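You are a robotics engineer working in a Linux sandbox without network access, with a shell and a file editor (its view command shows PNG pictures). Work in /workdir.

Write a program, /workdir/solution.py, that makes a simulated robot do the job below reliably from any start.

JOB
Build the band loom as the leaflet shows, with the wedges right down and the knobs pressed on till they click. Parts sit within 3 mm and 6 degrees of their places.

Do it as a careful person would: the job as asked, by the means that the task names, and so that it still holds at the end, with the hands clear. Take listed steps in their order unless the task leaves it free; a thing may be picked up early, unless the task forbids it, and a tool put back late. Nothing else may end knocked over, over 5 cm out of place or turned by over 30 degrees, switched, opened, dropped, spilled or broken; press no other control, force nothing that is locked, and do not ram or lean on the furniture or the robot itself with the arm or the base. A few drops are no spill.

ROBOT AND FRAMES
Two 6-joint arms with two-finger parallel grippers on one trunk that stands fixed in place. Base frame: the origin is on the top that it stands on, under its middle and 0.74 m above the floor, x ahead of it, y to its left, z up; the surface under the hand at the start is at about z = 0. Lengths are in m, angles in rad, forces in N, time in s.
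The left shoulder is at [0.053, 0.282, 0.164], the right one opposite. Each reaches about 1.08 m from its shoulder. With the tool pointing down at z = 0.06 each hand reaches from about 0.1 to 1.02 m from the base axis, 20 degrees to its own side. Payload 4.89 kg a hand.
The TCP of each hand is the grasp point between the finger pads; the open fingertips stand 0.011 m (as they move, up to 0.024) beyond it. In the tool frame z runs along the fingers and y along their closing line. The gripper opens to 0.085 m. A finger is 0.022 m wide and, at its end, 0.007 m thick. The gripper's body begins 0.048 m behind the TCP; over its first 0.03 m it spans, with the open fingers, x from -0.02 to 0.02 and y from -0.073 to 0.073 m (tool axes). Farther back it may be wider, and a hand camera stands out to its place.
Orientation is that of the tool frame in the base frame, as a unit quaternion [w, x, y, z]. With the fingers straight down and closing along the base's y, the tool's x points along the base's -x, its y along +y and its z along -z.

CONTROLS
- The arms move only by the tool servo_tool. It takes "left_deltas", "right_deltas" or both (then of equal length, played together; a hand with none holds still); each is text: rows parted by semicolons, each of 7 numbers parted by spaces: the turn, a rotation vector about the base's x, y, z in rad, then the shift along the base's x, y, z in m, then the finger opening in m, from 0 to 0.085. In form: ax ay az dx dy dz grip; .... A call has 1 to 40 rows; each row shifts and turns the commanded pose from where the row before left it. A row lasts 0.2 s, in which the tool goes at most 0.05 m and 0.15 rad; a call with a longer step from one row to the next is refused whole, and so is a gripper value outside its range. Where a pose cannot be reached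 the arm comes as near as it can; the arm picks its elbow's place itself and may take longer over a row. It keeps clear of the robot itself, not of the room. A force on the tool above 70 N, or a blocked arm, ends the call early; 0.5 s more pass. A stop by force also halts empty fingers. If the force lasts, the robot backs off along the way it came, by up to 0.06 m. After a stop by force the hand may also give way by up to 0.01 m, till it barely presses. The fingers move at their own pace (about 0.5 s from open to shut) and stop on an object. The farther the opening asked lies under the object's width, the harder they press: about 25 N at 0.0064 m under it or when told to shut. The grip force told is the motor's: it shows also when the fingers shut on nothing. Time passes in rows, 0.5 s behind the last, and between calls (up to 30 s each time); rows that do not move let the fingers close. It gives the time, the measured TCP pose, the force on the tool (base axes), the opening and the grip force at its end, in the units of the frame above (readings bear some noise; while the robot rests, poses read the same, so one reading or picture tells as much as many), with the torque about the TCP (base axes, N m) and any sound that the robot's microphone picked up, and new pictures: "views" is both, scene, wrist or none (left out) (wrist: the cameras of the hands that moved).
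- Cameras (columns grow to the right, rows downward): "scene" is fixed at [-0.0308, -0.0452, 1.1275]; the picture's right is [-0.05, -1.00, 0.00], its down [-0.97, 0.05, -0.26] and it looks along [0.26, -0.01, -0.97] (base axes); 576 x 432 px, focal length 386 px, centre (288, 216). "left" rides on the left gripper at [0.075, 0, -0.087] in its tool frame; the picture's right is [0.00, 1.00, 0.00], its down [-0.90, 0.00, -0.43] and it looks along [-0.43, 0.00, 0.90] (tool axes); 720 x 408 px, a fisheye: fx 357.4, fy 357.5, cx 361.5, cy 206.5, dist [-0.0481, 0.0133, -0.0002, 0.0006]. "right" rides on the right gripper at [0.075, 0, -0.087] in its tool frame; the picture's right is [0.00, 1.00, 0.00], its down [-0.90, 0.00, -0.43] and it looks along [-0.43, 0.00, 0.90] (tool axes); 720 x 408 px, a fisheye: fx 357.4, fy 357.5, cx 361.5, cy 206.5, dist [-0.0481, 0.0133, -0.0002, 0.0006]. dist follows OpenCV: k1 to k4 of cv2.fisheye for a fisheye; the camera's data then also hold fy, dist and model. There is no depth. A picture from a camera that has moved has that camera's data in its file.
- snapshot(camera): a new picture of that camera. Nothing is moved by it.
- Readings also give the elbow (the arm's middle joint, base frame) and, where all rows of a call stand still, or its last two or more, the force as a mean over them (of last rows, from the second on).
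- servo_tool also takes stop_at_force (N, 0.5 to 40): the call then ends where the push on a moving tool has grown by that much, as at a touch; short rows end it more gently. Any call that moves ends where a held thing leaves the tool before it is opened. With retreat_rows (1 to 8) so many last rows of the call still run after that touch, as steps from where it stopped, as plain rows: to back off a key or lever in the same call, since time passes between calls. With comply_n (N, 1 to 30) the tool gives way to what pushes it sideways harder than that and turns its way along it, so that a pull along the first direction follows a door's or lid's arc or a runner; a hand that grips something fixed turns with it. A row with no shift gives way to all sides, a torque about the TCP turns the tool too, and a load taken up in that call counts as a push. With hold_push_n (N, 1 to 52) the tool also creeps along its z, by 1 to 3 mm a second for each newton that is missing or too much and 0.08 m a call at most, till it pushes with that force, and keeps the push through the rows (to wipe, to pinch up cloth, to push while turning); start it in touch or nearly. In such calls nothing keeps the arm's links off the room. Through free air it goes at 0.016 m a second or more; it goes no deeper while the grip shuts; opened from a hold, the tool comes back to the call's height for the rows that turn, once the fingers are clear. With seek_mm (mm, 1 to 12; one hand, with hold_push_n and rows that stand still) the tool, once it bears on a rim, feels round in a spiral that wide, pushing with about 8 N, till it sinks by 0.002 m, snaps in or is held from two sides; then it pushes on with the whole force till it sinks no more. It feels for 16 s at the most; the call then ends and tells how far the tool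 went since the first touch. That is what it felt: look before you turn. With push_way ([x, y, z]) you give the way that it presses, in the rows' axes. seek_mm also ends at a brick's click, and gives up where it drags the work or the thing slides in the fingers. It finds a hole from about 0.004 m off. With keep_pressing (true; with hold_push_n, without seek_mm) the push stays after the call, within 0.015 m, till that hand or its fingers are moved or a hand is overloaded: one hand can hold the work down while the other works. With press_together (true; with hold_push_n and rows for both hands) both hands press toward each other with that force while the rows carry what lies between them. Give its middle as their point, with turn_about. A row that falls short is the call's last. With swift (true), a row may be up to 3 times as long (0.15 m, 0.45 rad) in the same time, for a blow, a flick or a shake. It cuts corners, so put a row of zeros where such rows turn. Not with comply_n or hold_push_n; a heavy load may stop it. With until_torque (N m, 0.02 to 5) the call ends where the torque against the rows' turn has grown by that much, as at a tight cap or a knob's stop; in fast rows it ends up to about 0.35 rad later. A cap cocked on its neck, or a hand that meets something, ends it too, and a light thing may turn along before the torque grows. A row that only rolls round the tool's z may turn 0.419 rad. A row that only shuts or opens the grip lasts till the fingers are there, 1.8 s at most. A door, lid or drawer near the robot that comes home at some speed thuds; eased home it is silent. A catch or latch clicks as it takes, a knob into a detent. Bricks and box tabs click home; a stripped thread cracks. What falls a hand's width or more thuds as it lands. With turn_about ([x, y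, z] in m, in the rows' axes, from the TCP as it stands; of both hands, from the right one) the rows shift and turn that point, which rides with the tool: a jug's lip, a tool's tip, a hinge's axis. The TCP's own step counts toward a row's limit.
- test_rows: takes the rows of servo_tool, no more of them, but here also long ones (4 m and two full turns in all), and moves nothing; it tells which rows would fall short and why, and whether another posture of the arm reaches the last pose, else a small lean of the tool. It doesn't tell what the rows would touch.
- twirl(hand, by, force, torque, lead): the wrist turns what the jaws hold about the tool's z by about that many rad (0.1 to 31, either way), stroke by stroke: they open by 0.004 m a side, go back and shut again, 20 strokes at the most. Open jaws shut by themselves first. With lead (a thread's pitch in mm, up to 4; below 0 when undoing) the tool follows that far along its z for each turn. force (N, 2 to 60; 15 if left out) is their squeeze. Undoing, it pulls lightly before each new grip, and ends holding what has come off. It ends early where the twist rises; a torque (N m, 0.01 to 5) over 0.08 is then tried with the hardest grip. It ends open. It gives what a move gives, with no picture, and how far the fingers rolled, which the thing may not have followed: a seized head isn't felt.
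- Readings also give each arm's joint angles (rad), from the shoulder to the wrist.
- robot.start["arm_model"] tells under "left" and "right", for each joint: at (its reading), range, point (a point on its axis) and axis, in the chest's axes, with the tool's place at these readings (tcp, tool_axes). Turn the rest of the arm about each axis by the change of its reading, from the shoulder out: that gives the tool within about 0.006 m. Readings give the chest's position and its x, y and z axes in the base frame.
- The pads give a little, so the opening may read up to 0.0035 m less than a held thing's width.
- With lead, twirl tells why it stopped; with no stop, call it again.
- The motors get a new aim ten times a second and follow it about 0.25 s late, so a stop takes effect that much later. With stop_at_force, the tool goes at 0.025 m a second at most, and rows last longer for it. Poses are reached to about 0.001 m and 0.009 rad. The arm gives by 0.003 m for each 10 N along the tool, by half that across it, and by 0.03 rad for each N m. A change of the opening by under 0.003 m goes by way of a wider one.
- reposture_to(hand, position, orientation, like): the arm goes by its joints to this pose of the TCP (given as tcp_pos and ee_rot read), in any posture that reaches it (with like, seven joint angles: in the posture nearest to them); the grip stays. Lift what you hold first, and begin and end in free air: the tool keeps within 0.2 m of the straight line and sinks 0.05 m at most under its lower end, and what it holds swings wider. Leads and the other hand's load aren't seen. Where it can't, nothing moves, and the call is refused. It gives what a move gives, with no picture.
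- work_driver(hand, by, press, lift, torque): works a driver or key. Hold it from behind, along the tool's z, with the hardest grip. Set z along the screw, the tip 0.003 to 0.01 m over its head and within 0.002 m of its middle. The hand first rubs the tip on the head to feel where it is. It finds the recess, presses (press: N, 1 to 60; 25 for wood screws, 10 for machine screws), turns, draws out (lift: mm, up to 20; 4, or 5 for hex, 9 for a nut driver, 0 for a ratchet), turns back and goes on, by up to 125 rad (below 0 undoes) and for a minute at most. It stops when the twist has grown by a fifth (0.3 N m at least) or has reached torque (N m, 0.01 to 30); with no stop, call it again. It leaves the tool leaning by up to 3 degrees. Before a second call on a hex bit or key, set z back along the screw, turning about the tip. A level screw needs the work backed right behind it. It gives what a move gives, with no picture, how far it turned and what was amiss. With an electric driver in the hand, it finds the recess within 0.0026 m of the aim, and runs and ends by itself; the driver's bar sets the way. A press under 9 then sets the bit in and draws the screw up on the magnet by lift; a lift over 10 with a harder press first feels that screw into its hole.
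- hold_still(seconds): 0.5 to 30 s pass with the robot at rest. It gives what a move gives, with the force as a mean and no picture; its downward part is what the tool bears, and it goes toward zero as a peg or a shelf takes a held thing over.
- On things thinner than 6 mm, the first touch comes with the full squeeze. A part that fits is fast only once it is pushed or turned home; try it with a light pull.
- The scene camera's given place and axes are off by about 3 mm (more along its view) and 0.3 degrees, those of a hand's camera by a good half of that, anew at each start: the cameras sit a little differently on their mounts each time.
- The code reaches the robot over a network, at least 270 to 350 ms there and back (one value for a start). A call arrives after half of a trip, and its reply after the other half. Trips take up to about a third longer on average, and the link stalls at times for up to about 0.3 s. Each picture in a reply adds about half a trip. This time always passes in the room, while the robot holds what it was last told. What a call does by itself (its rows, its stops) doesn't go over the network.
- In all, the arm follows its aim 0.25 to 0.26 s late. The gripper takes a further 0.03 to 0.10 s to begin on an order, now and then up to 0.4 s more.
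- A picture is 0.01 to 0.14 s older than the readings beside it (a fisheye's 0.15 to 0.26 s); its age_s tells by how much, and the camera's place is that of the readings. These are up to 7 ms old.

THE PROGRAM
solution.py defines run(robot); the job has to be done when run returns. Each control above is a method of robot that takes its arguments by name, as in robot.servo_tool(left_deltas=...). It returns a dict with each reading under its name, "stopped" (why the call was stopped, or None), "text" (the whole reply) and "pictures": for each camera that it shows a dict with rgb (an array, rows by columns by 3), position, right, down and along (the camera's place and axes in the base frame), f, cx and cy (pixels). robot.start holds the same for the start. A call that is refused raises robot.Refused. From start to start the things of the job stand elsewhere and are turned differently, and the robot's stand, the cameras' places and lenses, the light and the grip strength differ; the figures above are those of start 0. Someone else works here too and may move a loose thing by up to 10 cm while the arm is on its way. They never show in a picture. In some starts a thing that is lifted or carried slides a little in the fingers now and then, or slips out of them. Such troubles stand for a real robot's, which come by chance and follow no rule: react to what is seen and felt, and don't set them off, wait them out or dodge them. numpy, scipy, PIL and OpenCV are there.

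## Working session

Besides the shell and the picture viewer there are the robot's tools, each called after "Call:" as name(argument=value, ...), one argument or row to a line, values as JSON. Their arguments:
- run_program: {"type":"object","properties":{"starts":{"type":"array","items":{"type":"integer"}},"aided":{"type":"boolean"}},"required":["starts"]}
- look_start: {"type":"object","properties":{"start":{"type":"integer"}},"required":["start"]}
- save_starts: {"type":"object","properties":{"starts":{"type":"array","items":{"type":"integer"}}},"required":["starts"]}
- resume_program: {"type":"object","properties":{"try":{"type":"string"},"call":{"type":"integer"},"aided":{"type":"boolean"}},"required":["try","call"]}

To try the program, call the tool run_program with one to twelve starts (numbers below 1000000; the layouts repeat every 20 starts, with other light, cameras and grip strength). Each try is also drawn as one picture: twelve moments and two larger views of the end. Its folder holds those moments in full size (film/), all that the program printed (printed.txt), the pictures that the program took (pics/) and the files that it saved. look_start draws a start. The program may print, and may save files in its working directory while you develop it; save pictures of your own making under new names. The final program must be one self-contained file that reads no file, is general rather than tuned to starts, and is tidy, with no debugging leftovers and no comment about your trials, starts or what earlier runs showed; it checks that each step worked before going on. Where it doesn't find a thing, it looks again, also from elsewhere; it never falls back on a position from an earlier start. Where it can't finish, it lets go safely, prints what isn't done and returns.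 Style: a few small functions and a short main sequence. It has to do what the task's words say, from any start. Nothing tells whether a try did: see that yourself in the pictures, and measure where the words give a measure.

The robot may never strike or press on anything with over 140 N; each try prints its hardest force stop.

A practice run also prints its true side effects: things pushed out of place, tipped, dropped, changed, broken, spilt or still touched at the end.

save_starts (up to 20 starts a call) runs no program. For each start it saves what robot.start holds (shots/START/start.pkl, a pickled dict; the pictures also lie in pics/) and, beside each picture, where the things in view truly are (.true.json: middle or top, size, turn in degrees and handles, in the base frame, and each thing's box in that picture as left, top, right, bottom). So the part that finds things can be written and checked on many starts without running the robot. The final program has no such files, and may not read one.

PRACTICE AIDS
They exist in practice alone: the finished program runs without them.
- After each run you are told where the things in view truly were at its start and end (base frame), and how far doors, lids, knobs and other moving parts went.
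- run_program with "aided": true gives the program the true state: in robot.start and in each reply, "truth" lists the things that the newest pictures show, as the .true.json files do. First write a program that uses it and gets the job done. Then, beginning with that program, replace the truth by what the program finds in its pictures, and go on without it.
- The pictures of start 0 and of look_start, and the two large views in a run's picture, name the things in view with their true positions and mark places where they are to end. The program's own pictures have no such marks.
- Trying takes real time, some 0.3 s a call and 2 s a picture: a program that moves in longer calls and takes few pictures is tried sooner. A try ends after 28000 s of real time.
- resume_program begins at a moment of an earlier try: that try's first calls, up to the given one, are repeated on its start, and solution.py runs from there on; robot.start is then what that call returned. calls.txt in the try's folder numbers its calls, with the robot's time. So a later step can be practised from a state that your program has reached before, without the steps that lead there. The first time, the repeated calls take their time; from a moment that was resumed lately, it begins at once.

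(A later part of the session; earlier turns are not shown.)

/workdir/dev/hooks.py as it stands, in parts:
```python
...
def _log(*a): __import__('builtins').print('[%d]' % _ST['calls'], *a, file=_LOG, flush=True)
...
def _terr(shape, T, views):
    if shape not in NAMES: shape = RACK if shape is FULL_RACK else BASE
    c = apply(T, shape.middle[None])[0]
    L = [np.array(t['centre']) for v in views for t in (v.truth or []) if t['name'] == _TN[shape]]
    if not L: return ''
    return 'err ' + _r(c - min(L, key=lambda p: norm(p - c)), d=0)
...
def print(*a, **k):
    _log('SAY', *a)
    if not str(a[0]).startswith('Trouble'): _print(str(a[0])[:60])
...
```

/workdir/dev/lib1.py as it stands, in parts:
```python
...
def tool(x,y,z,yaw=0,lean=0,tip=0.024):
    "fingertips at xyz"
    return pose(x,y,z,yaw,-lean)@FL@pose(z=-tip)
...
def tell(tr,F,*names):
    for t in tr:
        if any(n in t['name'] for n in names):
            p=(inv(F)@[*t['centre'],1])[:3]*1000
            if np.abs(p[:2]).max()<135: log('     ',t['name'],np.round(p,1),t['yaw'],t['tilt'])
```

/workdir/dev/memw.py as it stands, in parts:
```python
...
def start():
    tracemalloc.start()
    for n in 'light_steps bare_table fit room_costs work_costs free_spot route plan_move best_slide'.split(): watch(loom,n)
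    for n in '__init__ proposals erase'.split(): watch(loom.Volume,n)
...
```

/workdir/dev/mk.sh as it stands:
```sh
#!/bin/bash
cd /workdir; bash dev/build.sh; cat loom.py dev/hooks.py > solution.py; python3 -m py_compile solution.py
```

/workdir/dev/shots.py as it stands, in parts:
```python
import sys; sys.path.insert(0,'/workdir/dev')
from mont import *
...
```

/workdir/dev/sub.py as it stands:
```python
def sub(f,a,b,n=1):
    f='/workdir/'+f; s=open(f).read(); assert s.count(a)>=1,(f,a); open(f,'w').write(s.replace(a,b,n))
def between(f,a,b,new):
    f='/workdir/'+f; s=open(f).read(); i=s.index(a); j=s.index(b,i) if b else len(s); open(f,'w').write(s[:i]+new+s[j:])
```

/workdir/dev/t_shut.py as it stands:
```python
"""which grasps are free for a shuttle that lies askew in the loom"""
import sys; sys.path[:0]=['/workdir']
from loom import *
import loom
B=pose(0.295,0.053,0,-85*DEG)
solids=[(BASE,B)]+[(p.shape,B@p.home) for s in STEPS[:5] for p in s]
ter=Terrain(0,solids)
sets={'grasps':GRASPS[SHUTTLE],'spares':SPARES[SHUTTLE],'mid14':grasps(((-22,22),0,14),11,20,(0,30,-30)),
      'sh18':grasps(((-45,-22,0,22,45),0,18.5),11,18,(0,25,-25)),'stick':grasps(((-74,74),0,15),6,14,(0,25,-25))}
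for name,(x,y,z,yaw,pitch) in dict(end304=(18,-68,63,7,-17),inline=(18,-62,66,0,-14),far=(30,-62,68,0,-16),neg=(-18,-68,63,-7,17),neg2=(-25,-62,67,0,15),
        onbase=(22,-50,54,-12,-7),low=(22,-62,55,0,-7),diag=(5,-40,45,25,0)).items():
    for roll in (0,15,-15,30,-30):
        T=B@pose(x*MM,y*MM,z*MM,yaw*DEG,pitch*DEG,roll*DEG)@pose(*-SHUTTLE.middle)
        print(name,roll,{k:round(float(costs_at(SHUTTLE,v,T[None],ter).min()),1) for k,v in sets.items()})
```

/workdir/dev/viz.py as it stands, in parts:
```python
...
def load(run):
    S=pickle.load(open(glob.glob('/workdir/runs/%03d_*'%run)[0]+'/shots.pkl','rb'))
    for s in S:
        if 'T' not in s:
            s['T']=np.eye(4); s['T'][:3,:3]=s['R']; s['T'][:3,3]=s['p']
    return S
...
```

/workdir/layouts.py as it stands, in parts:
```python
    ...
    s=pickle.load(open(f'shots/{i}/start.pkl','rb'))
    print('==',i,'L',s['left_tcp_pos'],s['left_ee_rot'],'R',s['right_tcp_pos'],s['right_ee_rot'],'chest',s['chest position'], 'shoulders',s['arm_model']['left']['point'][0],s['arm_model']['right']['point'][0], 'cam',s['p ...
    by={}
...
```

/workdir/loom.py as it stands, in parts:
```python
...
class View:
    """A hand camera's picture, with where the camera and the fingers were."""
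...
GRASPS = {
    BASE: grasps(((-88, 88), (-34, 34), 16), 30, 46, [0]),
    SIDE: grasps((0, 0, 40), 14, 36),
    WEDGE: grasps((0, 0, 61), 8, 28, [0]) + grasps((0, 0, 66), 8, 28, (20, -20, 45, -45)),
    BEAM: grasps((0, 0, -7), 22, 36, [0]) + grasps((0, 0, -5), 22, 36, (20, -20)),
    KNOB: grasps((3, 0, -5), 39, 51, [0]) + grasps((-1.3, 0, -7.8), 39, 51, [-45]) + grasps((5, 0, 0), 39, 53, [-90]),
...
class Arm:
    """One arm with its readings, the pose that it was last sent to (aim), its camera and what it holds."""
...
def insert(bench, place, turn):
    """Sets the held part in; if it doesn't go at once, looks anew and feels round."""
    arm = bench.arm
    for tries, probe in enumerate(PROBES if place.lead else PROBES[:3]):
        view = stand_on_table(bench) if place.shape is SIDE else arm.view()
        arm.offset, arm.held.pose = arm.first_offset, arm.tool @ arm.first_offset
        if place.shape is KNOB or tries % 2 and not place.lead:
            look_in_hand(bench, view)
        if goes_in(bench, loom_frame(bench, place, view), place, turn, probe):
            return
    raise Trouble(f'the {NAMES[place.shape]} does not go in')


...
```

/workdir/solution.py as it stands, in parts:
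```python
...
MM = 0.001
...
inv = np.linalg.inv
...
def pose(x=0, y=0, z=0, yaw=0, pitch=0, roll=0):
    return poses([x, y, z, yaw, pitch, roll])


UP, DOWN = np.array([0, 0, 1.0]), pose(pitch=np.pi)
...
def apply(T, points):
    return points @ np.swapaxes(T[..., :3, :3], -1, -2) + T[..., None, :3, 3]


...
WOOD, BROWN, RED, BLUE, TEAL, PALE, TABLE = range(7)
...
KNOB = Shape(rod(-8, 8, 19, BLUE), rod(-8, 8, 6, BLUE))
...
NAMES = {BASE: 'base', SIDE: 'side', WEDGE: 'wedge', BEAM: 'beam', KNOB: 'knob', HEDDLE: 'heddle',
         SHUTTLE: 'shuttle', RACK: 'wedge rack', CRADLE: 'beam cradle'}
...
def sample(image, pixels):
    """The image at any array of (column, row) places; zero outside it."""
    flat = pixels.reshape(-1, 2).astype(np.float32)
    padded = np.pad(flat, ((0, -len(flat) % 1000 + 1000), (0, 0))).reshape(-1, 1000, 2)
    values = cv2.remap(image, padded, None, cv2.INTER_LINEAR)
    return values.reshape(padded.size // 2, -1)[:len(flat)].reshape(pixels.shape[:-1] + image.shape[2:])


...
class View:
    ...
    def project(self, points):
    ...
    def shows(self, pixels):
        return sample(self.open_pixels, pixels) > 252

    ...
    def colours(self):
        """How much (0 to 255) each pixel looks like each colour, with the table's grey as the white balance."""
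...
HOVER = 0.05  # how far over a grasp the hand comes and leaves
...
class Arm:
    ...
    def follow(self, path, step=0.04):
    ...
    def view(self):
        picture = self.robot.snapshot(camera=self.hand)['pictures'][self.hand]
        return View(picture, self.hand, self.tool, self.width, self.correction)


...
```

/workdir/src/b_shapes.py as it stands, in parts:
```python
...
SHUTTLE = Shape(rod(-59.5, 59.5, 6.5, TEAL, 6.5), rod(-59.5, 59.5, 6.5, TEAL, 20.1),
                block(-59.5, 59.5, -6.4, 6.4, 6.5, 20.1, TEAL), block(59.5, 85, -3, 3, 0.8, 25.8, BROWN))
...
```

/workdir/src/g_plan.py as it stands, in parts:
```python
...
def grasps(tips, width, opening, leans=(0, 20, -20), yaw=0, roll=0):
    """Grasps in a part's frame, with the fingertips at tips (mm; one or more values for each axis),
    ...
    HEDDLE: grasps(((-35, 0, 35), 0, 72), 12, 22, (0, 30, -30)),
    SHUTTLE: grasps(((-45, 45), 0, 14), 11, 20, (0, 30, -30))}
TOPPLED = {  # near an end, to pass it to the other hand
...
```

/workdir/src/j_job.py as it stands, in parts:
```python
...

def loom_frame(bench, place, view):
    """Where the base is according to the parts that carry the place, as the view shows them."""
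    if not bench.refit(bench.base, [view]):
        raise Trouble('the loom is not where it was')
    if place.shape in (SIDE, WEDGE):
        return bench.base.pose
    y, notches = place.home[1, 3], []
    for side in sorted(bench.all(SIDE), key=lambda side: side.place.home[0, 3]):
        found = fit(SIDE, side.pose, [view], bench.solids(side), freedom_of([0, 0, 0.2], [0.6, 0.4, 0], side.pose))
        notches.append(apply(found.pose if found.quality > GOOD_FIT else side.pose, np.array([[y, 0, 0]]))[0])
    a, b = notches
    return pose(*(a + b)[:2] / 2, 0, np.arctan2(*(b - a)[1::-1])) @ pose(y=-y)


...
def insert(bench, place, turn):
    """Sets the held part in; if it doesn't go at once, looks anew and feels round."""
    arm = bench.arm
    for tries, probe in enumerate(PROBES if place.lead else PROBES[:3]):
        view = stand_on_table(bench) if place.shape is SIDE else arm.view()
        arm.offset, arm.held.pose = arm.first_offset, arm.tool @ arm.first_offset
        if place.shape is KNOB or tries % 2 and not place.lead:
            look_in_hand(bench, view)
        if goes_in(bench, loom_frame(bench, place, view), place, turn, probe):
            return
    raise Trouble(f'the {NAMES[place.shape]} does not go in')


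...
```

```bash
cd /workdir; cat src/f_reach.py | sed -n 1,194p; df -h . | tail -1; nproc; free -g | head -2
```

```text
# ---------------------------------------------------------------- where a hand can go

HANDS, OTHER = {'left': 1, 'right': -1}, {'left': 'right', 'right': 'left'}
HOVER = 0.05  # how far over a grasp the hand comes and leaves
CELL, CORNER, CELLS = 2 * MM, np.array([-0.2, -1.1]), (550, 1000)  # the grid of height maps
FLOOR = np.dstack([*np.indices(CELLS) * CELL + CORNER[:, None, None], np.zeros(CELLS)]).astype(np.float32)
MARGINS, HEADROOM = np.array([[0, 4, 8, 16], [-5, 4, 8, 16]]) * MM
HAND_BALLS = np.array([[0, 0, -160], [60, 0, -100], [0, 40, -60], [0, -40, -60], [0, 20, 0], [0, -20, 0]]) * MM
BALL = np.array([[0, 0, -50], [40, 0, -30], [-40, 0, -30], [0, 40, -30], [0, -40, -30]]) * MM
HOUSING = np.array([(out, 82 * np.sin(turn), -82 * np.cos(turn)) for out in (100, 140, 180)
                    for turn in np.linspace(-0.8, 0.8, 5)]) * MM  # the underside of the shoulder, from its middle


def parked(hand):
    """Where a hand waits; its arm then stands out to the side little more than its foot does."""
    return pose(0.42, 0.34 * HANDS[hand], 0.35) @ DOWN


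def links_of(hand, tools):
    """For tool poses: points along the arm (3 foot, 5 upper arm, 5 forearm, 2 wrist, 6 hand), the yaw that
    the tool has within the wrist's range, and the joints' slack (below 0 out of reach, from 1 on at ease)."""
    wrist = tools[:, :3, 3] - 0.242 * tools[:, :3, 2]
    foot = np.array([0.06, 0.42 * HANDS[hand], 0.164]) + 0 * wrist
    x, y, _ = (wrist - foot).T
    turn = np.arctan2(y, x) + HANDS[hand] * np.arcsin(0.134 / np.maximum(np.hypot(x, y), 0.134))
    ahead = np.c_[np.cos(turn), np.sin(turn), 0 * turn]
    inward = HANDS[hand] * np.cross(ahead, UP)
    axis = unit(np.cross(tools[:, :3, 2], np.cross(UP, ahead)))
    hinge = wrist - 0.1 * axis - 0.134 * inward
    span = norm(hinge - foot, axis=1)
    rise = np.arctan2((hinge - foot) @ UP, ((hinge - foot) * ahead).sum(1))
    rise += np.arccos(np.clip((0.425 ** 2 + span ** 2 - 0.392 ** 2) / (2 * 0.425 * span), -1, 1))
    elbow = foot + 0.425 * (np.cos(rise)[:, None] * ahead + np.sin(rise)[:, None] * UP)
    roll = np.arccos(np.clip(-(tools[:, :3, 0] * axis).sum(1), -1, 1))
    slack = np.min([np.hypot(x, y) - 0.16, span - 0.18, 0.79 - span, (2.95 - roll) / 5], 0) / 0.08
    points = [*np.linspace(foot - 0.14 * UP, foot, 3), *np.linspace(foot, elbow, 5) + 0.138 * inward,
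              *np.linspace(elbow, hinge, 5), wrist - 0.1 * axis, wrist, *apply(tools, HAND_BALLS).swapaxes(0, 1)]
    return np.stack(points, 1), turn + wrapped(np.arctan2(-tools[:, 1, 0], -tools[:, 0, 0]) - turn), slack


def gap(points, others):
    """The least distance between two sets of points, for each row of them."""
    squares = (points ** 2).sum(-1)[..., None] - 2 * points @ others.swapaxes(-1, -2)
    return np.sqrt(np.abs(squares + (others ** 2).sum(-1)[..., None, :]).min((-1, -2)))


def ease(hand, tools, terrain):
    """The slack of the joints and of the arm's distance to itself, the parked arm, the pole, wall and terrain."""
    points, _, slack = links_of(hand, tools)
    inward = unit(points[:, 3] - points[:, 2])
    housing = points[:, 2:3] + HOUSING @ np.stack([inward, np.cross(UP, inward), UP + 0 * inward], 1)
    housing[..., 2] += housing[..., 0] < 0.13  # nothing tall stands between the feet
    distances = [gap(points[:, 14:], points[:, :7]) - 0.125,
                 gap(points[:, 6:], links_of(OTHER[hand], parked(OTHER[hand])[None])[0]) - 0.14,
                 norm(points[..., :2], axis=-1).min(1) - 0.08,
                 2 * (points[:, 3:, 1].min(1) - terrain.wall - 0.065),
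                 -terrain.lifts(points[:, 11:15, None] + BALL)[..., -1].max(1),
                 -5 * terrain.lifts(housing)[:, 1]]
    return np.minimum(slack, np.min(distances, 0) / 0.05)


def cells_of(points):
    return np.clip(((points[..., :2] - CORNER) / CELL).astype(np.int32), 0, np.int32(CELLS) - 1)


def heights_of(solids):
    heights = np.zeros(CELLS, np.float32)
    corners = [apply(T, lattice(*box, 1)) for shape, T in solids for box in shape.boxes]
    for points in sorted(corners, key=lambda points: points[:, 2].max()):
        cv2.fillConvexPoly(heights, cv2.convexHull(cells_of(points)[:, ::-1].copy()), points[:, 2].max())
    return heights


def grown(heights, margin):
    size = 2 * round(margin / CELL) + 1
    return cv2.dilate(heights, cv2.getStructuringElement(cv2.MORPH_ELLIPSE, (size, size)))


def bare_table(views):
    """For each cell, whether any view shows the bare table there."""
    return np.any([sample(view.colours[TABLE] & view.open_pixels, view.project(FLOOR)) > 100 for view in views], 0)


def light_steps(views, axis):
    """For each cell, how much lighter the floor looks just beyond it along the axis than just before it."""
    total, count = np.zeros((2, *CELLS), np.float32)
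    for view in views:
        pixels = view.project(FLOOR)
        shown, light = view.shows(pixels), sample(view.image, pixels)
        both = np.roll(shown, -3, axis) & np.roll(shown, 3, axis)
        steps = np.roll(light, -3, axis) - np.roll(light, 3, axis)
        total += np.clip(np.median([steps[..., 0], steps[..., 2], 0 * total], 0), -0.15, 0.15) * both  # in red and blue
        count += both
    return total / np.maximum(count, min(len(views), 2))


def find_wall(views):
    """The y of the wall on the right: the step from the table to its light paint, all along what is in view."""
    x, y = FLOOR[:, 0, 0], FLOOR[0, :, 1]
    steps = -light_steps(views, 1)[(x > 0.2) & (x < 0.68)] * (y < -0.49)
    steps = steps.sum(0) / np.maximum(np.count_nonzero(steps, 0), 80)
    return y[steps >= 0.9 * steps.max()].max() + 5 * MM


def leaflet_heights(views, wall):
    """A height map of the two leaflets, which slope up from the longest steps from table to paper, and of the
    wall that they stand before."""
    rise = light_steps(views, 0) * (FLOOR[..., 1] > wall) * (FLOOR[..., 1] < 0.89)
    edge = lattice((0, -0.21, 0), (0, 0.21, 0), 10 * MM)
    starts = lattice((0.42, -0.5, 0, -0.3, 0, 0), (0.6, 0.9, 0, 0.3, 0, 0), [5 * MM, 0.05, 1, 0.025, 1, 1])
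    heights = np.zeros(CELLS, np.float32)

    def score(numbers):
        points = apply(poses(numbers), edge)
        return rise[tuple(cells_of(points).T)].sum(0) / np.maximum((points[..., 1] < 0.89).sum(1), len(edge) / 2)

    for wall_height in 0.6, 0:
        best = pose(*climb(score, starts[np.argsort(-score(starts))[:5]], np.array([3 * MM, 0.03, 0, 0.015, 0, 0]))[0])
        behind, aside, _ = np.moveaxis(apply(inv(best), FLOOR), -1, 0)
        heights[:] = np.maximum(heights, np.minimum((behind + 5 * MM) * 1.45, 0.27) * (np.abs(aside) < 0.25))
        heights += wall_height * (FLOOR[..., 0] > best[0, 3] + 0.2)
        starts = starts[np.abs(starts[:, 1] - best[1, 3]) > 0.4]
    return heights


class Terrain:
    """Height maps of the ground and the solids on it, grown by each of the margins; the wall's y; and the
    tool poses at which a grasp has failed."""

    def __init__(self, ground, solids, wall=-np.inf, failures=()):
        self.wall, self.failures = wall, np.reshape(failures, (-1, 4, 4))
        heights = np.maximum(ground, heights_of(solids))
        layers = np.dstack([grown(heights, margin) for margin in MARGINS]).reshape(-1, len(MARGINS))
        self.layers = np.maximum(layers + (layers > 0) * HEADROOM, 0).astype(np.float32)

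    def lifts(self, points):
        """For each set of points, how far it must rise to clear the terrain by each margin."""
        cells = cells_of(points)
        return (self.layers.take(cells[..., 0] * CELLS[1] + cells[..., 1], 0) - points[..., 2:]).max(-2)


def strain(hand, tools, opening, terrain):
    """What it costs to have the hand at each pose: lean, reach, nearness to things, failures; inf where it can't."""
    costs = np.full(len(tools), np.inf)
    lean, tilt = np.arccos(np.clip(-tools[:, 2, 2], -1, 1)), np.abs(tools[:, 2, 1])
    some = np.flatnonzero((lean < 62 * DEG) & (tilt < 0.75))
    slack = np.minimum(ease(hand, tools[some], terrain), ease(hand, raised(tools[some], HOVER), terrain))
    some, slack = some[slack > 0], slack[slack > 0]
    near = terrain.lifts(apply(tools[some], hand_hull(opening))) > 0
    across = np.maximum(-HANDS[hand] * tools[some, 1, 3], 0)
    failed = (norm((tools[some, None] - terrain.failures) * [0.1, 0.1, 0.1, 1], axis=(2, 3)) < 0.03).sum(1)
    total = 2 * lean[some] + 5 * tilt[some] + 2 * np.maximum(1 - slack, 0) + 3 * across + near @ [0, 3, 1, 0.5]
    costs[some] = np.where(near[:, 0], np.inf, total + 4 * failed ** 2)
    return costs


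def route(hand, start, goal, hull, terrain, load):
    """Tool poses from the start to the goal: up, along a bent line just over the terrain, and down.
    With a load (its shape) it goes round things rather than over them, and with a side closely so."""
    keep_low, margin = load is not None, -2 if load is SIDE else -1
    ends = np.array([start, goal])
    first, last = np.c_[ends[:, :3, 3], links_of(hand, ends)[1],
                        Rotation.from_matrix((ends @ DOWN)[:, :3, :3]).as_euler('ZYX')[:, 1:]]

    def paths(bends, count, window=3):
        share = np.linspace(0, 1, count)[:, None]
        numbers = first + share * (last - first) + np.zeros((len(bends), 1, 1))
        numbers[..., :4] += np.sin(np.pi * share * [1, 2]) @ bends.reshape(-1, 2, 4)
        tools = poses(numbers) @ DOWN
        points = apply(tools, hull)
        lift = np.maximum(terrain.lifts(points)[..., margin], 8 * MM - points[..., 2].min(-1))
        height = tools[..., 2, 3] + maximum_filter1d(np.maximum(lift, 0), window)
        tools[..., 2, 3] = np.minimum(np.maximum.accumulate(height, 1),
                                      np.maximum.accumulate(height[:, ::-1], 1)[:, ::-1])
        slack = np.minimum(ease(hand, tools.reshape(-1, 4, 4), terrain).reshape(height.shape),
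                           (norm(points[..., :2], axis=-1).min(-1) - 0.035) / 0.02)
        return tools, slack, norm(np.diff(numbers, axis=1) * [1, 1, 1, 0.1, 0, 0], axis=-1).sum(1)

    def score(bends):
        tools, slack, length = paths(bends, 24)
        return 20 * np.minimum(slack - 0.15, 0).mean(1) - length - (30 if keep_low else 1) * tools[..., 2, 3].mean(1)

    bend = np.zeros((1, 8))
    if keep_low or paths(bend, 40)[1].min() < 0:
        spread = np.array([0.05, 0.05, 0.01, 0.3, 0.02, 0.02, 0, 0.2])
        starts = RANDOM.normal(size=(120, 8)) * spread * np.linspace(0, 2, 120)[:, None]
        bend = climb(score, starts[np.argsort(-score(starts))[:3]], spread / 2, rounds=6, tries=16)[:1]
    stride = 3 if keep_low else 5
    tools, slack, _ = paths(bend, stride * int(paths(bend, 24)[2][0] / (stride * 0.007) + 1) + 1, 2 * stride + 1)
    if slack.min() < min(0, *slack[0, [0, -1]]) - 0.3:
        raise OutOfReach(f'no way was found for the {hand} arm')
    return [*tools[0, ::stride], goal]


/dev/vda        252G  2.2G   79G   3% /
2
               total        used        free      shared  buff/cache   available
Mem:               3           0           2           0           0           3
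```

```bash
cd /workdir; cat dev/sub.py dev/build.sh dev/brief.py; sed -n 1,147p src/e_search.py | grep -n "LOOSENESS\|FLAT\|FAIR_FIT\|GOOD_FIT" ; sed -n 255,330p runs/033_start304/calls.txt | awk '{printf "%s | ", $0} END {print ""}' | cut -c1-2500
```

```text
def sub(f,a,b,n=1):
    f='/workdir/'+f; s=open(f).read(); assert s.count(a)>=1,(f,a); open(f,'w').write(s.replace(a,b,n))
def between(f,a,b,new):
    f='/workdir/'+f; s=open(f).read(); i=s.index(a); j=s.index(b,i) if b else len(s); open(f,'w').write(s[:i]+new+s[j:])
#!/bin/bash
cd /workdir; cat src/[a-z]_*.py > loom.py
"""condensed log: brief.py RUN:START [from call] [to call]"""
import sys,re,glob
run,start=sys.argv[1].split(':'); lo=int(sys.argv[2]) if len(sys.argv)>2 else 0; hi=int(sys.argv[3]) if len(sys.argv)>3 else 9999
out=[]
for l in open('/workdir/runs/%03d_start%s/log.txt'%(int(run),start)):
    m=re.match(r'\[(\d+)\]\s+(.*)',l)
    if not m: out.append(l.strip()); continue
    c,t=int(m.group(1)),m.group(2)
    if not lo<=c<=hi: continue
    if t.startswith('PICK'): w=t.split(); out.append('%s%s%s'%(w[2][0].upper(),w[1][:2],'' if w[8]=='0' else '/'+w[8]))
    elif t.startswith('search') and c>50: w=t.split(); out.append('(%s %s @%s e%s)'%(w[1][:2],[x for x in w if x.startswith('q')][0],','.join(w[w.index('at')+1:w.index('at')+4]),','.join(w[w.index('err')+1:]) if 'err' in w else '?'))
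    elif t.startswith('SAY'): out.append('[%d]%s\n'%(c,t[4:].replace('Trouble: the ','!').replace('Trouble: ','!')) if 'practice' not in t else '')
    elif t.startswith('DROP'): out.append('\n[%d]%s'%(c,t))
    elif t.startswith(('STAND','NUDGE','ASIDE','CLICK','INSPECT','CENTRE')): out.append(t.split()[0].lower())
    elif t.startswith(('CRASH','END','site')): out.append(t)
print(' '.join(out))
5:SURE_FIT, GOOD_FIT, FAIR_FIT = 0.48, 0.38, 0.3
6:FLAT = (0, 0, 3), (5, 5, 0)  # degrees and mm by which a thing may be off where it was seen or put
7:LOOSENESS = {WEDGE: ((2, 2, 8), (3, 3, 0))}
104:        fits.append(ranked_fits(shape, [*extra, *candidates], volume, others, LOOSENESS.get(shape, FLAT))[0])
122:    base_freedom, camera_freedom = freedom_of(*FLAT), freedom_of([0.2] * 3, [2] * 3)
127:            if alone.quality < FAIR_FIT:
255 751.3 s servo_tool | 256 753.1 s servo_tool | 257 758.7 s servo_tool | 258 759.0 s snapshot | 259 763.0 s servo_tool | 260 763.3 s snapshot | 261 768.2 s servo_tool | 262 768.5 s snapshot | 263 774.1 s servo_tool | 264 774.4 s snapshot | 265 802.7 s servo_tool | 266 803.0 s snapshot | 267 804.7 s servo_tool | 268 810.6 s servo_tool | 269 814.6 s servo_tool | 270 815.7 s servo_tool | 271 817.5 s servo_tool | 272 823.0 s servo_tool | 273 823.3 s snapshot | 274 828.6 s servo_tool | 275 829.0 s snapshot | 276 833.9 s servo_tool | 277 834.2 s snapshot | 278 840.5 s servo_tool | 279 840.8 s snapshot | 280 872.8 s servo_tool | 281 873.1 s snapshot | 282 874.8 s servo_tool | 283 880.6 s servo_tool | 284 884.7 s servo_tool | 285 885.7 s servo_tool | 286 887.5 s servo_tool | 287 894.2 s servo_tool | 288 894.6 s snapshot | 289 899.5 s servo_tool | 290 899.8 s snapshot | 291 904.1 s servo_tool | 292 904.5 s snapshot | 293 909.9 s servo_tool | 294 910.2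 s snapshot | 295 940.3 s servo_tool | 296 940.7 s snapshot | 297 942.4 s servo_tool | 298 948.2 s servo_tool | 299 952.2 s servo_tool | 300 953.3 s servo_tool | 301 955.1 s servo_tool | 302 961.2 s servo_tool | 303 961.6 s snapshot | 304 965.5 s servo_tool | 305 965.8 s snapshot | 306 970.7 s servo_tool | 307 971.1 s snapshot | 308 976.8 s servo_tool | 309 977.2 s snapshot | 310 1005.9 s servo_tool | 311 1006.3 s snapshot | 312 1008.0 s servo_tool | 313 1013.8 s servo_tool | 314 1017.8 s servo_tool | 315 1018.9 s servo_tool | 316 1020.7 s servo_tool | 317 1026.2 s servo_tool | 318 1026.6 s snapshot | 319 1032.1 s servo_tool | 320 1032.4 s snapshot | 321 1037.4 s servo_tool | 322 1037.7 s snapshot | 323 1042.6 s servo_tool | 324 1043.0 s snapshot | 325 1070.8 s servo_tool | 326 1071.2 s snapshot | 327 1072.8 s servo_tool | 328 1078.7 s servo_tool | 329 1082.7 s servo_tool | 330 1083.8 s servo_tool | 
```

```bash
cd /workdir; cat src/e_search.py
```

```text
# ---------------------------------------------------------------- finding things anywhere on the table

TABLE_TOP = np.array([[0.0, -0.92, -0.005], [0.64, 0.68, 0.095]])  # the spaces that are searched
NEARBY = np.array([[-0.28, -0.28, -0.005], [0.28, 0.28, 0.135]])
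SURE_FIT, GOOD_FIT, FAIR_FIT = 0.48, 0.38, 0.3
FLAT = (0, 0, 3), (5, 5, 0)  # degrees and mm by which a thing may be off where it was seen or put
LOOSENESS = {WEDGE: ((2, 2, 8), (3, 3, 0))}


class Volume:
    """For each point of a space over the table, how well all the views agree on each colour there."""

    def __init__(self, views, space=TABLE_TOP, voxel=5 * MM):
        low, high = space
        self.views, self.voxel, self.low, self.size = views, voxel, low, np.rint((high - low) / voxel).astype(int) + 1
        self.points = (np.indices(self.size).reshape(3, -1).T * voxel + low).astype(np.float32)
        total, count = np.zeros((TABLE, len(self.points)), np.float32), np.zeros(len(self.points), np.float32)
        for view in views:
            pixels = view.project(self.points)
            seen = np.flatnonzero(view.shows(pixels))
            for sums, layer in zip(total, view.colours):
                sums[seen] += sample(np.log(np.float32(layer) / 255 + 0.1), pixels[seen])
            count[seen] += 1
        inner = ((self.points > low + voxel / 2) & (self.points < high - voxel / 2)).all(1)
        self.values = (np.exp(total / np.maximum(count, 1)) - 0.1) * np.minimum(count / 2, 1) * inner

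    def nearest(self, T):
        """The four views that show the place best."""
        points = T[:3, 3] + lattice([-0.03, -0.03, 0], [0.03, 0.03, 0], 0.03)
        return sorted(self.views, key=lambda view: norm(view.camera[:3, 3] - T[:3, 3])
                      - 0.3 * view.shows(view.project(points)).mean())[:4]

    def mean_at(self, colour, T, points):
        scaled = ((T[:, :3] - np.c_[np.zeros((3, 3)), self.low - self.voxel / 2]) / self.voxel).astype(np.float32)
        index = (scaled.reshape(-1, 4) @ np.c_[points, np.ones(len(points))].T.astype(np.float32)).astype(np.int32)
        x, y, z = (np.clip(index[axis::3], 0, self.size[axis] - 1) for axis in range(3))
        return self.values[colour].take((x * self.size[1] + y) * self.size[2] + z).mean(1)

    def erase(self, shape, T):
        """Takes out what a known thing accounts for."""
        corners = apply(T, lattice(shape.low - 5 * MM, shape.high + 5 * MM, 1))
        near = np.flatnonzero(inside(self.points, np.array([[corners.min(0), corners.max(0)]], np.float32)))
        points = apply(inv(T), self.points[near])
        self.values[:, near[inside(points, shape.boxes)]] = 0
        self.values[np.ix_([WOOD, BROWN, PALE, *shape.core], near[inside(points, shape.boxes, 4 * MM)])] = 0

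    def match(self, shape, T, every=1):
        """For each pose, how well the colours fill the shape and keep out of the space around it."""
        core = [self.mean_at(colour, T, points[::every]) for colour, points in shape.core.items()]
        return (core[0] + np.mean(core, 0)) / 2 - 0.8 * self.mean_at(shape.colour, T, shape.halo[::every])

    def proposals(self, shape, rest, count, tilt):
        """Likely poses of the shape, lying as the rest (z, pitch, roll) says or propped up by about the tilt."""
        tries, free = (60000, np.ones(6)) if tilt else (12000, np.array([1, 1, 0, 1, 0, 0]))
        lying = pose(0, 0, 0, 0, *rest[1:]) @ pose(*-shape.middle)
        numbers = RANDOM.normal([0, 0, rest[0] - lying[2, 3], 0, 0, 0], [0, 0, 0, 9, tilt, tilt], (tries, 6))
        anchors = apply(poses(numbers) @ lying, RANDOM.choice(shape.core[shape.colour], tries)[:, None])[:, 0]
        weights = self.values[shape.colour].astype(float) ** 4 + 1e-12
        if not tilt:
            weights *= np.abs(self.points[:, 2] - min(np.percentile(anchors[:, 2], 80), 0.08)) < self.voxel
        cells = self.points[RANDOM.choice(len(weights), tries, p=weights / weights.sum())]
        numbers[:, :3] += (cells - anchors) * free[:3]
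        corners = apply(lying, np.array([shape.low, shape.high]))
        starts = distinct(numbers[np.argsort(-self.match(shape, poses(numbers) @ lying, 3))], corners, 20 * MM, 36)
        spread = np.array([8 * MM, 8 * MM, 6 * MM, 0.15, 0.15, 0.15]) * free
        best = climb(lambda rows: self.match(shape, poses(rows) @ lying), starts, spread, 8, 40 if tilt else 16)
        return poses(distinct(best, corners, 10 * MM, count)) @ lying


def distinct(numbers, corners, apart, count):
    """The first rows of poses that put the corners in different places."""
    marks = apply(poses(numbers[:2000]), corners)
    kept, left = [], np.ones(len(marks), bool)
    while left.any() and len(kept) < count:
        kept.append(left.argmax())
        left &= norm(marks - marks[kept[-1]], axis=-1).max(1) > apart
    return numbers[kept]


def ranked_fits(shape, candidates, volume, others, looseness):
    """Fits each candidate to the nearest views; gives the fits by how well they match in edges and colour."""
    fits = [fit(shape, T, volume.nearest(T), others, freedom_of(*looseness, lever=-T[:3, :3] @ shape.middle))
            for T in candidates]
    match = volume.match(shape, np.array([found.pose for found in fits]))
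    quality = np.array([found.quality * ramp(found.count / len(shape.edges), 0.25, 0.1) for found in fits])
    return [fits[index]._replace(quality=quality[index] * ramp(match[index], 0.15, 0.1))
            for index in np.argsort(-match - 2 * quality)]


def likeliest(shape, volume, count, tilt=0):
    """The poses, lying in one of the shape's ways, that match the colours best."""
    rests = STANDS.get(shape, [UPRIGHT]) + RESTS.get(shape, [])
    candidates = np.concatenate([volume.proposals(shape, rest, count, tilt) for rest in rests])
    match = volume.match(shape, candidates)
    return candidates[match >= max(match.max() - 0.2 - tilt, np.sort(match)[-24:][0])]


def search(shape, volume, others, hints=(), lost_at=None):
    """The best fit of the shape: at one of the hints, at rest anywhere, or propped up near where it was lost."""
    untried, fits = copy.copy(volume), []
    untried.values = volume.values.copy()
    for extra in [hints] + [()] * 4:
        candidates = likeliest(shape, untried, 4)
        fits.append(ranked_fits(shape, [*extra, *candidates], volume, others, LOOSENESS.get(shape, FLAT))[0])
        if fits[-1].quality > SURE_FIT:
            return fits[-1]
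        for T in candidates:
            untried.erase(shape, T)
    best = max(fits, key=lambda found: found.quality)
    if shape not in STANDS or lost_at is None:
        return best
    reach = 0.12 + norm(shape.high - shape.low) / 2
    untried.values = volume.values * (norm(volume.points[:, :2] - lost_at[:2, 3], axis=1) < reach)
    rough = ranked_fits(shape, likeliest(shape, untried, 15, 20 * DEG), volume, others, ([8] * 3, [5] * 3))
    propped = ranked_fits(shape, [*hints, *(found.pose for found in rough[:6])], volume, others, ([4] * 3, [3] * 3))[0]
    return propped if propped.quality > best.quality + 0.03 else best


def calibrate(T, views):
    """Corrects where each hand's camera sits, from views (by hand) of the base at about T.
    Gives the base's pose and the corrections."""
    base_freedom, camera_freedom = freedom_of(*FLAT), freedom_of([0.2] * 3, [2] * 3)
    system = []
    for index, seen in enumerate(views.values()):
        for view in seen:
            alone = fit(BASE, T, [view], [], freedom_of([0.5, 0.5, 1], [4, 4, 3]))
            if alone.quality < FAIR_FIT:
                continue
            rows, contrast = edge_profiles(BASE, alone.pose, view, [], 3)
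            offsets, weights = nearest_edges(contrast, 1.0)
            turn, arm = view.camera[:3, :3], T[:3, 3] - view.camera[:3, 3]
            carried = np.block([[turn, np.zeros((3, 3))], [np.cross(turn.T, arm).T, turn]])
            columns = np.zeros((len(rows), 18))
            columns[:, :6] = rows @ base_freedom
            columns[:, 6 + 6 * index:12 + 6 * index] = -rows @ carried @ camera_freedom
            system.append(np.c_[columns, offsets + rows @ twist_between(T, alone.pose), weights / 4])
    if len(system) < 4:
        raise Trouble('the base was not seen well enough to set the cameras')
    system = np.vstack(system)
    step = np.zeros(18)
    for width in (20, 3, 1):
        step += solve(system[:, :18], system[:, 18] - system[:, :18] @ step, system[:, 19], -step, width)
    corrections = [moved(np.eye(4), camera_freedom @ step[6 + 6 * index:12 + 6 * index]) for index in range(2)]
    return moved(T, base_freedom @ step[:6]), dict(zip(views, corrections))
```

Call:
save_starts(
  starts=[304],
)

```text
shots/304: start.pkl, pics/000_scene.true.json, pics/000_right.true.json, pics/000_left.true.json
```

```bash
cd /workdir; python - <<'E'
import sys; sys.path.insert(0,'/workdir/dev')
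from sub import *
sub('src/g_plan.py',"""    SHUTTLE: grasps(((-45, 45), 0, 14), 11, 20, (0, 30, -30))}""",
"""    SHUTTLE: (grasps(((-45, -22, 0, 22, 45), 0, (14, 18.5)), 11, 19, (0, 25, -25))
              + grasps(((-74, 74), 0, 15), 6, 14, (0, 25, -25)))}""")
E
bash dev/build.sh; OMP_NUM_THREADS=1 python dev/t_shut.py | cut -c1-60 | paste - - | head -30
```

```text
end304 0 {'grasps': 4.6, 'spares': 0.8, 'mid14': 5.0, 'sh18'	end304 15 {'grasps': 6.2, 'spares': 2.3, 'mid14': 6.4, 'sh18
end304 -15 {'grasps': 6.5, 'spares': 6.3, 'mid14': inf, 'sh1	end304 30 {'grasps': inf, 'spares': 5.2, 'mid14': 8.3, 'sh18
end304 -30 {'grasps': inf, 'spares': inf, 'mid14': inf, 'sh1	inline 0 {'grasps': 4.7, 'spares': 0.9, 'mid14': 2.1, 'sh18'
inline 15 {'grasps': 6.3, 'spares': 2.4, 'mid14': 6.5, 'sh18	inline -15 {'grasps': inf, 'spares': 6.4, 'mid14': inf, 'sh1
inline 30 {'grasps': 8.7, 'spares': 5.3, 'mid14': 8.4, 'sh18	inline -30 {'grasps': inf, 'spares': 8.0, 'mid14': inf, 'sh1
far 0 {'grasps': 1.6, 'spares': 0.8, 'mid14': 2.0, 'sh18': 0	far 15 {'grasps': 6.3, 'spares': 2.5, 'mid14': 6.4, 'sh18': 
far -15 {'grasps': inf, 'spares': 6.3, 'mid14': 6.4, 'sh18':	far 30 {'grasps': 8.5, 'spares': 4.8, 'mid14': 8.4, 'sh18': 
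far -30 {'grasps': inf, 'spares': 7.9, 'mid14': inf, 'sh18':	neg 0 {'grasps': 4.6, 'spares': 0.8, 'mid14': 5.1, 'sh18': 0
neg 15 {'grasps': 6.2, 'spares': 2.5, 'mid14': 6.5, 'sh18': 	neg -15 {'grasps': inf, 'spares': 6.3, 'mid14': inf, 'sh18':
neg 30 {'grasps': inf, 'spares': 5.6, 'mid14': 9.5, 'sh18': 	neg -30 {'grasps': inf, 'spares': 7.9, 'mid14': inf, 'sh18':
neg2 0 {'grasps': 4.7, 'spares': 0.9, 'mid14': 2.0, 'sh18': 	neg2 15 {'grasps': 6.3, 'spares': 3.5, 'mid14': 6.5, 'sh18':
neg2 -15 {'grasps': inf, 'spares': 6.4, 'mid14': 6.5, 'sh18'	neg2 30 {'grasps': 8.6, 'spares': 5.4, 'mid14': 9.1, 'sh18':
neg2 -30 {'grasps': inf, 'spares': 8.0, 'mid14': inf, 'sh18'	onbase 0 {'grasps': 5.7, 'spares': 4.7, 'mid14': 5.3, 'sh18'
onbase 15 {'grasps': 6.4, 'spares': 3.4, 'mid14': 3.4, 'sh18	onbase -15 {'grasps': inf, 'spares': 6.6, 'mid14': inf, 'sh1
onbase 30 {'grasps': 10.0, 'spares': 8.3, 'mid14': 8.4, 'sh1	onbase -30 {'grasps': inf, 'spares': 8.2, 'mid14': inf, 'sh1
low 0 {'grasps': inf, 'spares': 4.7, 'mid14': 4.7, 'sh18': 4	low 15 {'grasps': inf, 'spares': 6.4, 'mid14': inf, 'sh18': 
low -15 {'grasps': inf, 'spares': inf, 'mid14': inf, 'sh18':	low 30 {'grasps': inf, 'spares': inf, 'mid14': inf, 'sh18': 
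low -30 {'grasps': inf, 'spares': inf, 'mid14': inf, 'sh18':	diag 0 {'grasps': inf, 'spares': 5.7, 'mid14': 6.7, 'sh18': 
diag 15 {'grasps': inf, 'spares': 6.3, 'mid14': 6.3, 'sh18':	diag -15 {'grasps': inf, 'spares': inf, 'mid14': inf, 'sh18'
diag 30 {'grasps': 8.2, 'spares': 8.1, 'mid14': 8.1, 'sh18':	diag -30 {'grasps': inf, 'spares': inf, 'mid14': inf, 'sh18'
```

```bash
cd /workdir; python - <<'E'
import sys,pickle; sys.path.insert(0,'/workdir/dev')
from sub import *
sub('src/j_job.py','''def loom_frame(bench, place, view):''','''def find_yarn(arm, view):
    """Measures by the yarn's colour where along its length the shuttle is held."""
    shifts = np.arange(-130, 131) * MM
    pixels = view.project(apply(arm.held.pose, np.outer(shifts, [1, 0, 0]) + 22 * MM * UP))
    yarn = (sample(view.colours[TEAL], pixels) / 255 - 0.4) * view.shows(pixels)
    shift = shifts[np.argmax(np.convolve(yarn, np.ones(119), 'same') - 50 * np.abs(shifts))]
    if 3 * MM < abs(shift) < 50 * MM:
        arm.offset = arm.first_offset = arm.offset @ pose(shift)


def loom_frame(bench, place, view):''')
sub('src/j_job.py','''        if place.shape is KNOB or tries % 2 and not place.lead:
''','''        if place.shape is SHUTTLE:
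            find_yarn(arm, view)
        elif place.shape is KNOB or tries % 2 and not place.lead:
''')
S=pickle.load(open('shots/304/start.pkl','rb')); print(S['left_tcp_pos'],S['right_tcp_pos'])
open('dev/hooks.py','a').write('''

# ---- practice mis-grips: SHIFTS = {name: (lo, hi)} shifts the first grasp of that part lengthwise (mm)
SHIFTS = {}; YARN = True; SKIP = []
_approach = approach; _DONE = set()
def approach(b, t, way, freedom=None):
    _approach(b, t, way, freedom); n = NAMES[t.shape]; st = b.robot.start
    if n in SHIFTS and n not in _DONE and _sys._getframe(4).f_code.co_name == 'mount' and list(st['left_tcp_pos']) not in SKIP:
        _DONE.add(n); rng = np.random.default_rng(int(abs(_ST['t']) * 1000) % 100000)
        d = rng.uniform(*SHIFTS[n]) * rng.choice([-1, 1]); _log('MISGRIP', n, '%.1f' % d)
        t.pose = t.pose @ pose(d * MM); b.arm.follow([pose(*-0.8 * HOVER * way) @ t.pose @ b.arm.grasp.tool])
_yarn = find_yarn
def find_yarn(arm, view):
    o = arm.offset; _yarn(arm, view); _log('    YARN v%d %.1f' % (view.index, (inv(o) @ arm.offset)[0, 3] * 1000), _terr(SHUTTLE, arm.tool @ arm.offset, [view]))
    _FITS.append(dict(who='yarn', shape='shuttle', places=[], T=arm.tool @ o, views=[view.index], cams=[view.camera], others=[], freedom=None, result=(arm.tool @ arm.offset, 0, 0)))
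    if not YARN: arm.offset = arm.first_offset = o
''')
E
bash dev/mk.sh; python - <<'E'
import pickle
S=pickle.load(open('/workdir/shots/304/start.pkl','rb'))
open('/workdir/solution.py','a').write("\nSHIFTS = dict(shuttle=(12, 28)); YARN = False; SKIP = [%r]\n"%list(S['left_tcp_pos']))
E
tail -2 solution.py; python -m py_compile solution.py; cat dev/t_plan.py | head -60
```

```text
[0.5993, 0.3766, 0.3605] [0.5361, -0.1658, 0.2751]

SHIFTS = dict(shuttle=(12, 28)); YARN = False; SKIP = [[0.5993, 0.3766, 0.3605]]
from t_lay import *
import time,traceback
class Fake:
    def __init__(s,i):
        s.start=pickle.load(open(f'/workdir/shots/{i}/start.pkl','rb')); s.T={h:parked(h) for h in HANDS}; s.calls=0; s.rows=0
        s.start.update(s.reply('left',0.085)); s.start.update(s.reply('right',0.085))
    def reply(s,h,w): return {h+'_tcp_pos':s.T[h][:3,3],h+'_ee_rot':np.roll(Rotation.from_matrix(s.T[h][:3,:3]).as_quat(),1),h+'_width':w,'stopped':None,'text':'snap'}
    def servo_tool(s,stop_at_force=None,hold_push_n=None,push_way=None,**k):
        (key,txt),=k.items(); h=key.split('_')[0]; R=np.array([[float(v) for v in r.split()] for r in txt.split(';')]); assert len(R)<=40
        assert norm(R[:,3:6],axis=1).max()<=0.05 and norm(R[:,:3],axis=1).max()<=0.15
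        s.calls+=1; s.rows+=len(R)
        for r in R: s.T[h]=moved(s.T[h],r[:6])
        return s.reply(h,R[-1,6] or getattr(s.b.arms[h].grasp,'width',0))
EV=[]
def explore(b):
    b.arms['left'].robot.b=b; tt=all_truth(I); P=[t for t in map(truth_pose,tt) if t]
    for th in b.things:
        k=next((k for k,(s,T) in enumerate(P) if s is th.shape),None)
        if k is not None: th.pose=P.pop(k)[1]; th.seen=True
    for th in b.things:
        if th.pose is None:
            if th.shape is RACK:
                H=b.all(HEDDLE)[0].pose; th.pose=min([pose(*H[:2,3],0,heading(H)+k)@pose(y=-.0325) for k in (0,np.pi)],key=lambda T:norm((T@pose(y=-.0375))[:2,3]-np.mean([w.pose[:2,3] for w in b.all(WEDGE)],0)))
            else: th.pose=pose(*b.all(BEAM)[0].pose[:2,3],0,heading(b.all(BEAM)[0].pose)); th.pose=pose(y=min(t.pose[1,3] for t in b.all(BEAM))-th.pose[1,3])@th.pose@pose(x=0.0)
    x,y=np.indices(CELLS)*CELL+CORNER[:,None,None]; b.fixed[:]=0
    for t in tt:
        if 'leaflet' in t['name']:
            a=t['yaw']*DEG+np.pi/2; u=(x-t['centre'][0])*np.cos(a)+(y-t['centre'][1])*np.sin(a)+0.0965; v=-(x-t['centre'][0])*np.sin(a)+(y-t['centre'][1])*np.cos(a)
            b.fixed=np.maximum(b.fixed,np.clip(u*np.tan(55*DEG),0,0.27)*(abs(v)<0.22)).astype(np.float32)
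            if t['name']=='loom leaflet': b.fixed[x>t['centre'][0]+0.1]=0.8
        elif truth_pose(t) is None: b.clutter[np.hypot(x-t['centre'][0],y-t['centre'][1])<0.02]=0.125
    b.fixed[np.hypot(x,y)<0.05]=0.1; b.fixed[np.hypot(x-0.06,abs(y)-0.42)<0.08]=0.1
    b.wall=[t['centre'][1] for t in tt if t['name']=='yarn peg'][0]-1.06+0.004; b.fixed[y<b.wall]=0.1
    b.clutter[(y>0.68)|(y<-0.92)|(x<0)]=0.125
    b.explored=True; global B,START; B=b; START=b.solids()
Bench.explore=explore; Bench.refit=lambda *a,**k:True; Arm.view=lambda s:None; loom.look_in_hand=lambda *a:None; loom.fit=lambda s,T,*a:Fit(T,1,1)
Bench.look_again=lambda *a:None; loom.stand_on_table=lambda b:(b.arm.push(-8*MM*UP,2*MM),None)[1]; Fake.Refused=KeyError
def wrap(name,after):
    f=getattr(loom,name)
    def g(*a,**k):
        r=f(*a,**k); after(r,*a,**k); return r
    setattr(loom,name,g)
TR=[]
def on_route(r,hand,start,goal,hull,terrain,low):
    c=links_of(hand,np.array(r))[0][:,3:,1].min()-terrain.wall
    if c<0.062: EV.append('[WALL %d]'%(c*1000))
    if low:
        P=np.array(r); z=apply(P,hull)[...,2].min(1); EV.append('^%d'%(z.max()*1000)); TR.append(P[:,:3,3])
wrap('route',on_route)
wrap('pick',lambda r,b,t,p:EV.append(' %s%s%s'%(p.hand[0].upper(),NAMES[t.shape][:2],'' if b.arm.tool[2,2]<-0.99 else '/%d'%(np.arccos(-b.arm.tool[2,2])/DEG))))
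wrap('put_aside',lambda r,b,t:(EV.append('*'),ASIDE.append((t.shape,t.pose))))
wrap('choose_site',lambda r,base,*a:EV.append('site %d,%d,%d'%(*(r-base)[:2,3]*1000,wrapped(heading(r)-heading(base))/DEG)))
wrap('nudge',lambda r,b,t:(EV.append(' NUDGE'),setattr(t,'seen',True)))
ims=[]
def _ins(b):
    for t in b.mounted(): t.pose=b.base.pose@t.place.home; t.shift=0 if getattr(b,'insp',0) else 0.002
    b.insp=1
_ins=loom.inspect=_ins
import os
if os.environ.get('V'): wrap('plan_move',lambda r,s,*a:EV.append('(%.1f)'%r.cost))
```

```bash
cd /workdir; python - <<'E'
import sys,pickle; sys.path.insert(0,'/workdir/dev')
from sub import *
between('src/j_job.py','def find_yarn(','def loom_frame(','''def yarn_shift(T, view):
    """How far the shuttle is from T along its length, by its yarn's colour in the view; 0 if too little to tell."""
    shifts = np.arange(-130, 131) * MM
    pixels = view.project(apply(T, np.outer(shifts, [1, 0, 0]) + 22 * MM * UP))
    yarn = (sample(view.colours[TEAL], pixels) / 255 - 0.4) * view.shows(pixels)
    shift = shifts[np.argmax(np.convolve(yarn, np.ones(119), 'same') - 50 * np.abs(shifts))]
    return shift if 3 * MM < abs(shift) < 50 * MM else 0


''')
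sub('src/j_job.py','''        arm.offset, arm.held.pose = arm.first_offset, arm.tool @ arm.first_offset
        if place.shape is SHUTTLE:
            find_yarn(arm, view)
        elif place.shape''','''        if place.shape is SHUTTLE:
            arm.first_offset = arm.first_offset @ pose(yarn_shift(arm.tool @ arm.first_offset, view))
        arm.offset, arm.held.pose = arm.first_offset, arm.tool @ arm.first_offset
        if place.shape''')
between('dev/hooks.py','_yarn = find_yarn',None,'''_yarn = yarn_shift
def yarn_shift(T, view):
    d = _yarn(T, view); _log('    YARN v%d %.1f' % (view.index, d * 1000), _terr(SHUTTLE, T @ pose(d), [view]))
    _FITS.append(dict(who='yarn', shape='shuttle', places=[], T=T, views=[view.index], cams=[view.camera], others=[], freedom=None, result=(T @ pose(d), 0, 0)))
    return d * YARN
''')
sub('dev/t_plan.py','loom.look_in_hand=lambda *a:None;','loom.look_in_hand=lambda *a:None; loom.yarn_shift=lambda *a:0;')
E
bash dev/mk.sh; echo "SHIFTS = dict(shuttle=(12, 28)); YARN = False; SKIP = [[0.5993, 0.3766, 0.3605]]" >> solution.py; python -m py_compile solution.py
OMP_NUM_THREADS=1 python - <<'E'
import sys,pickle; sys.path.insert(0,'/workdir')
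from loom import *
S=pickle.load(open('/workdir/shots/304/start.pkl','rb'))
class R: start=S
a=Arm(R,'right'); v=View(S['pictures']['right'],'right',a.tool,0.011,np.eye(4))
print(yarn_shift(a.tool@inv(GRASPS[SHUTTLE][0].tool),v))
E
```

```text
0
```

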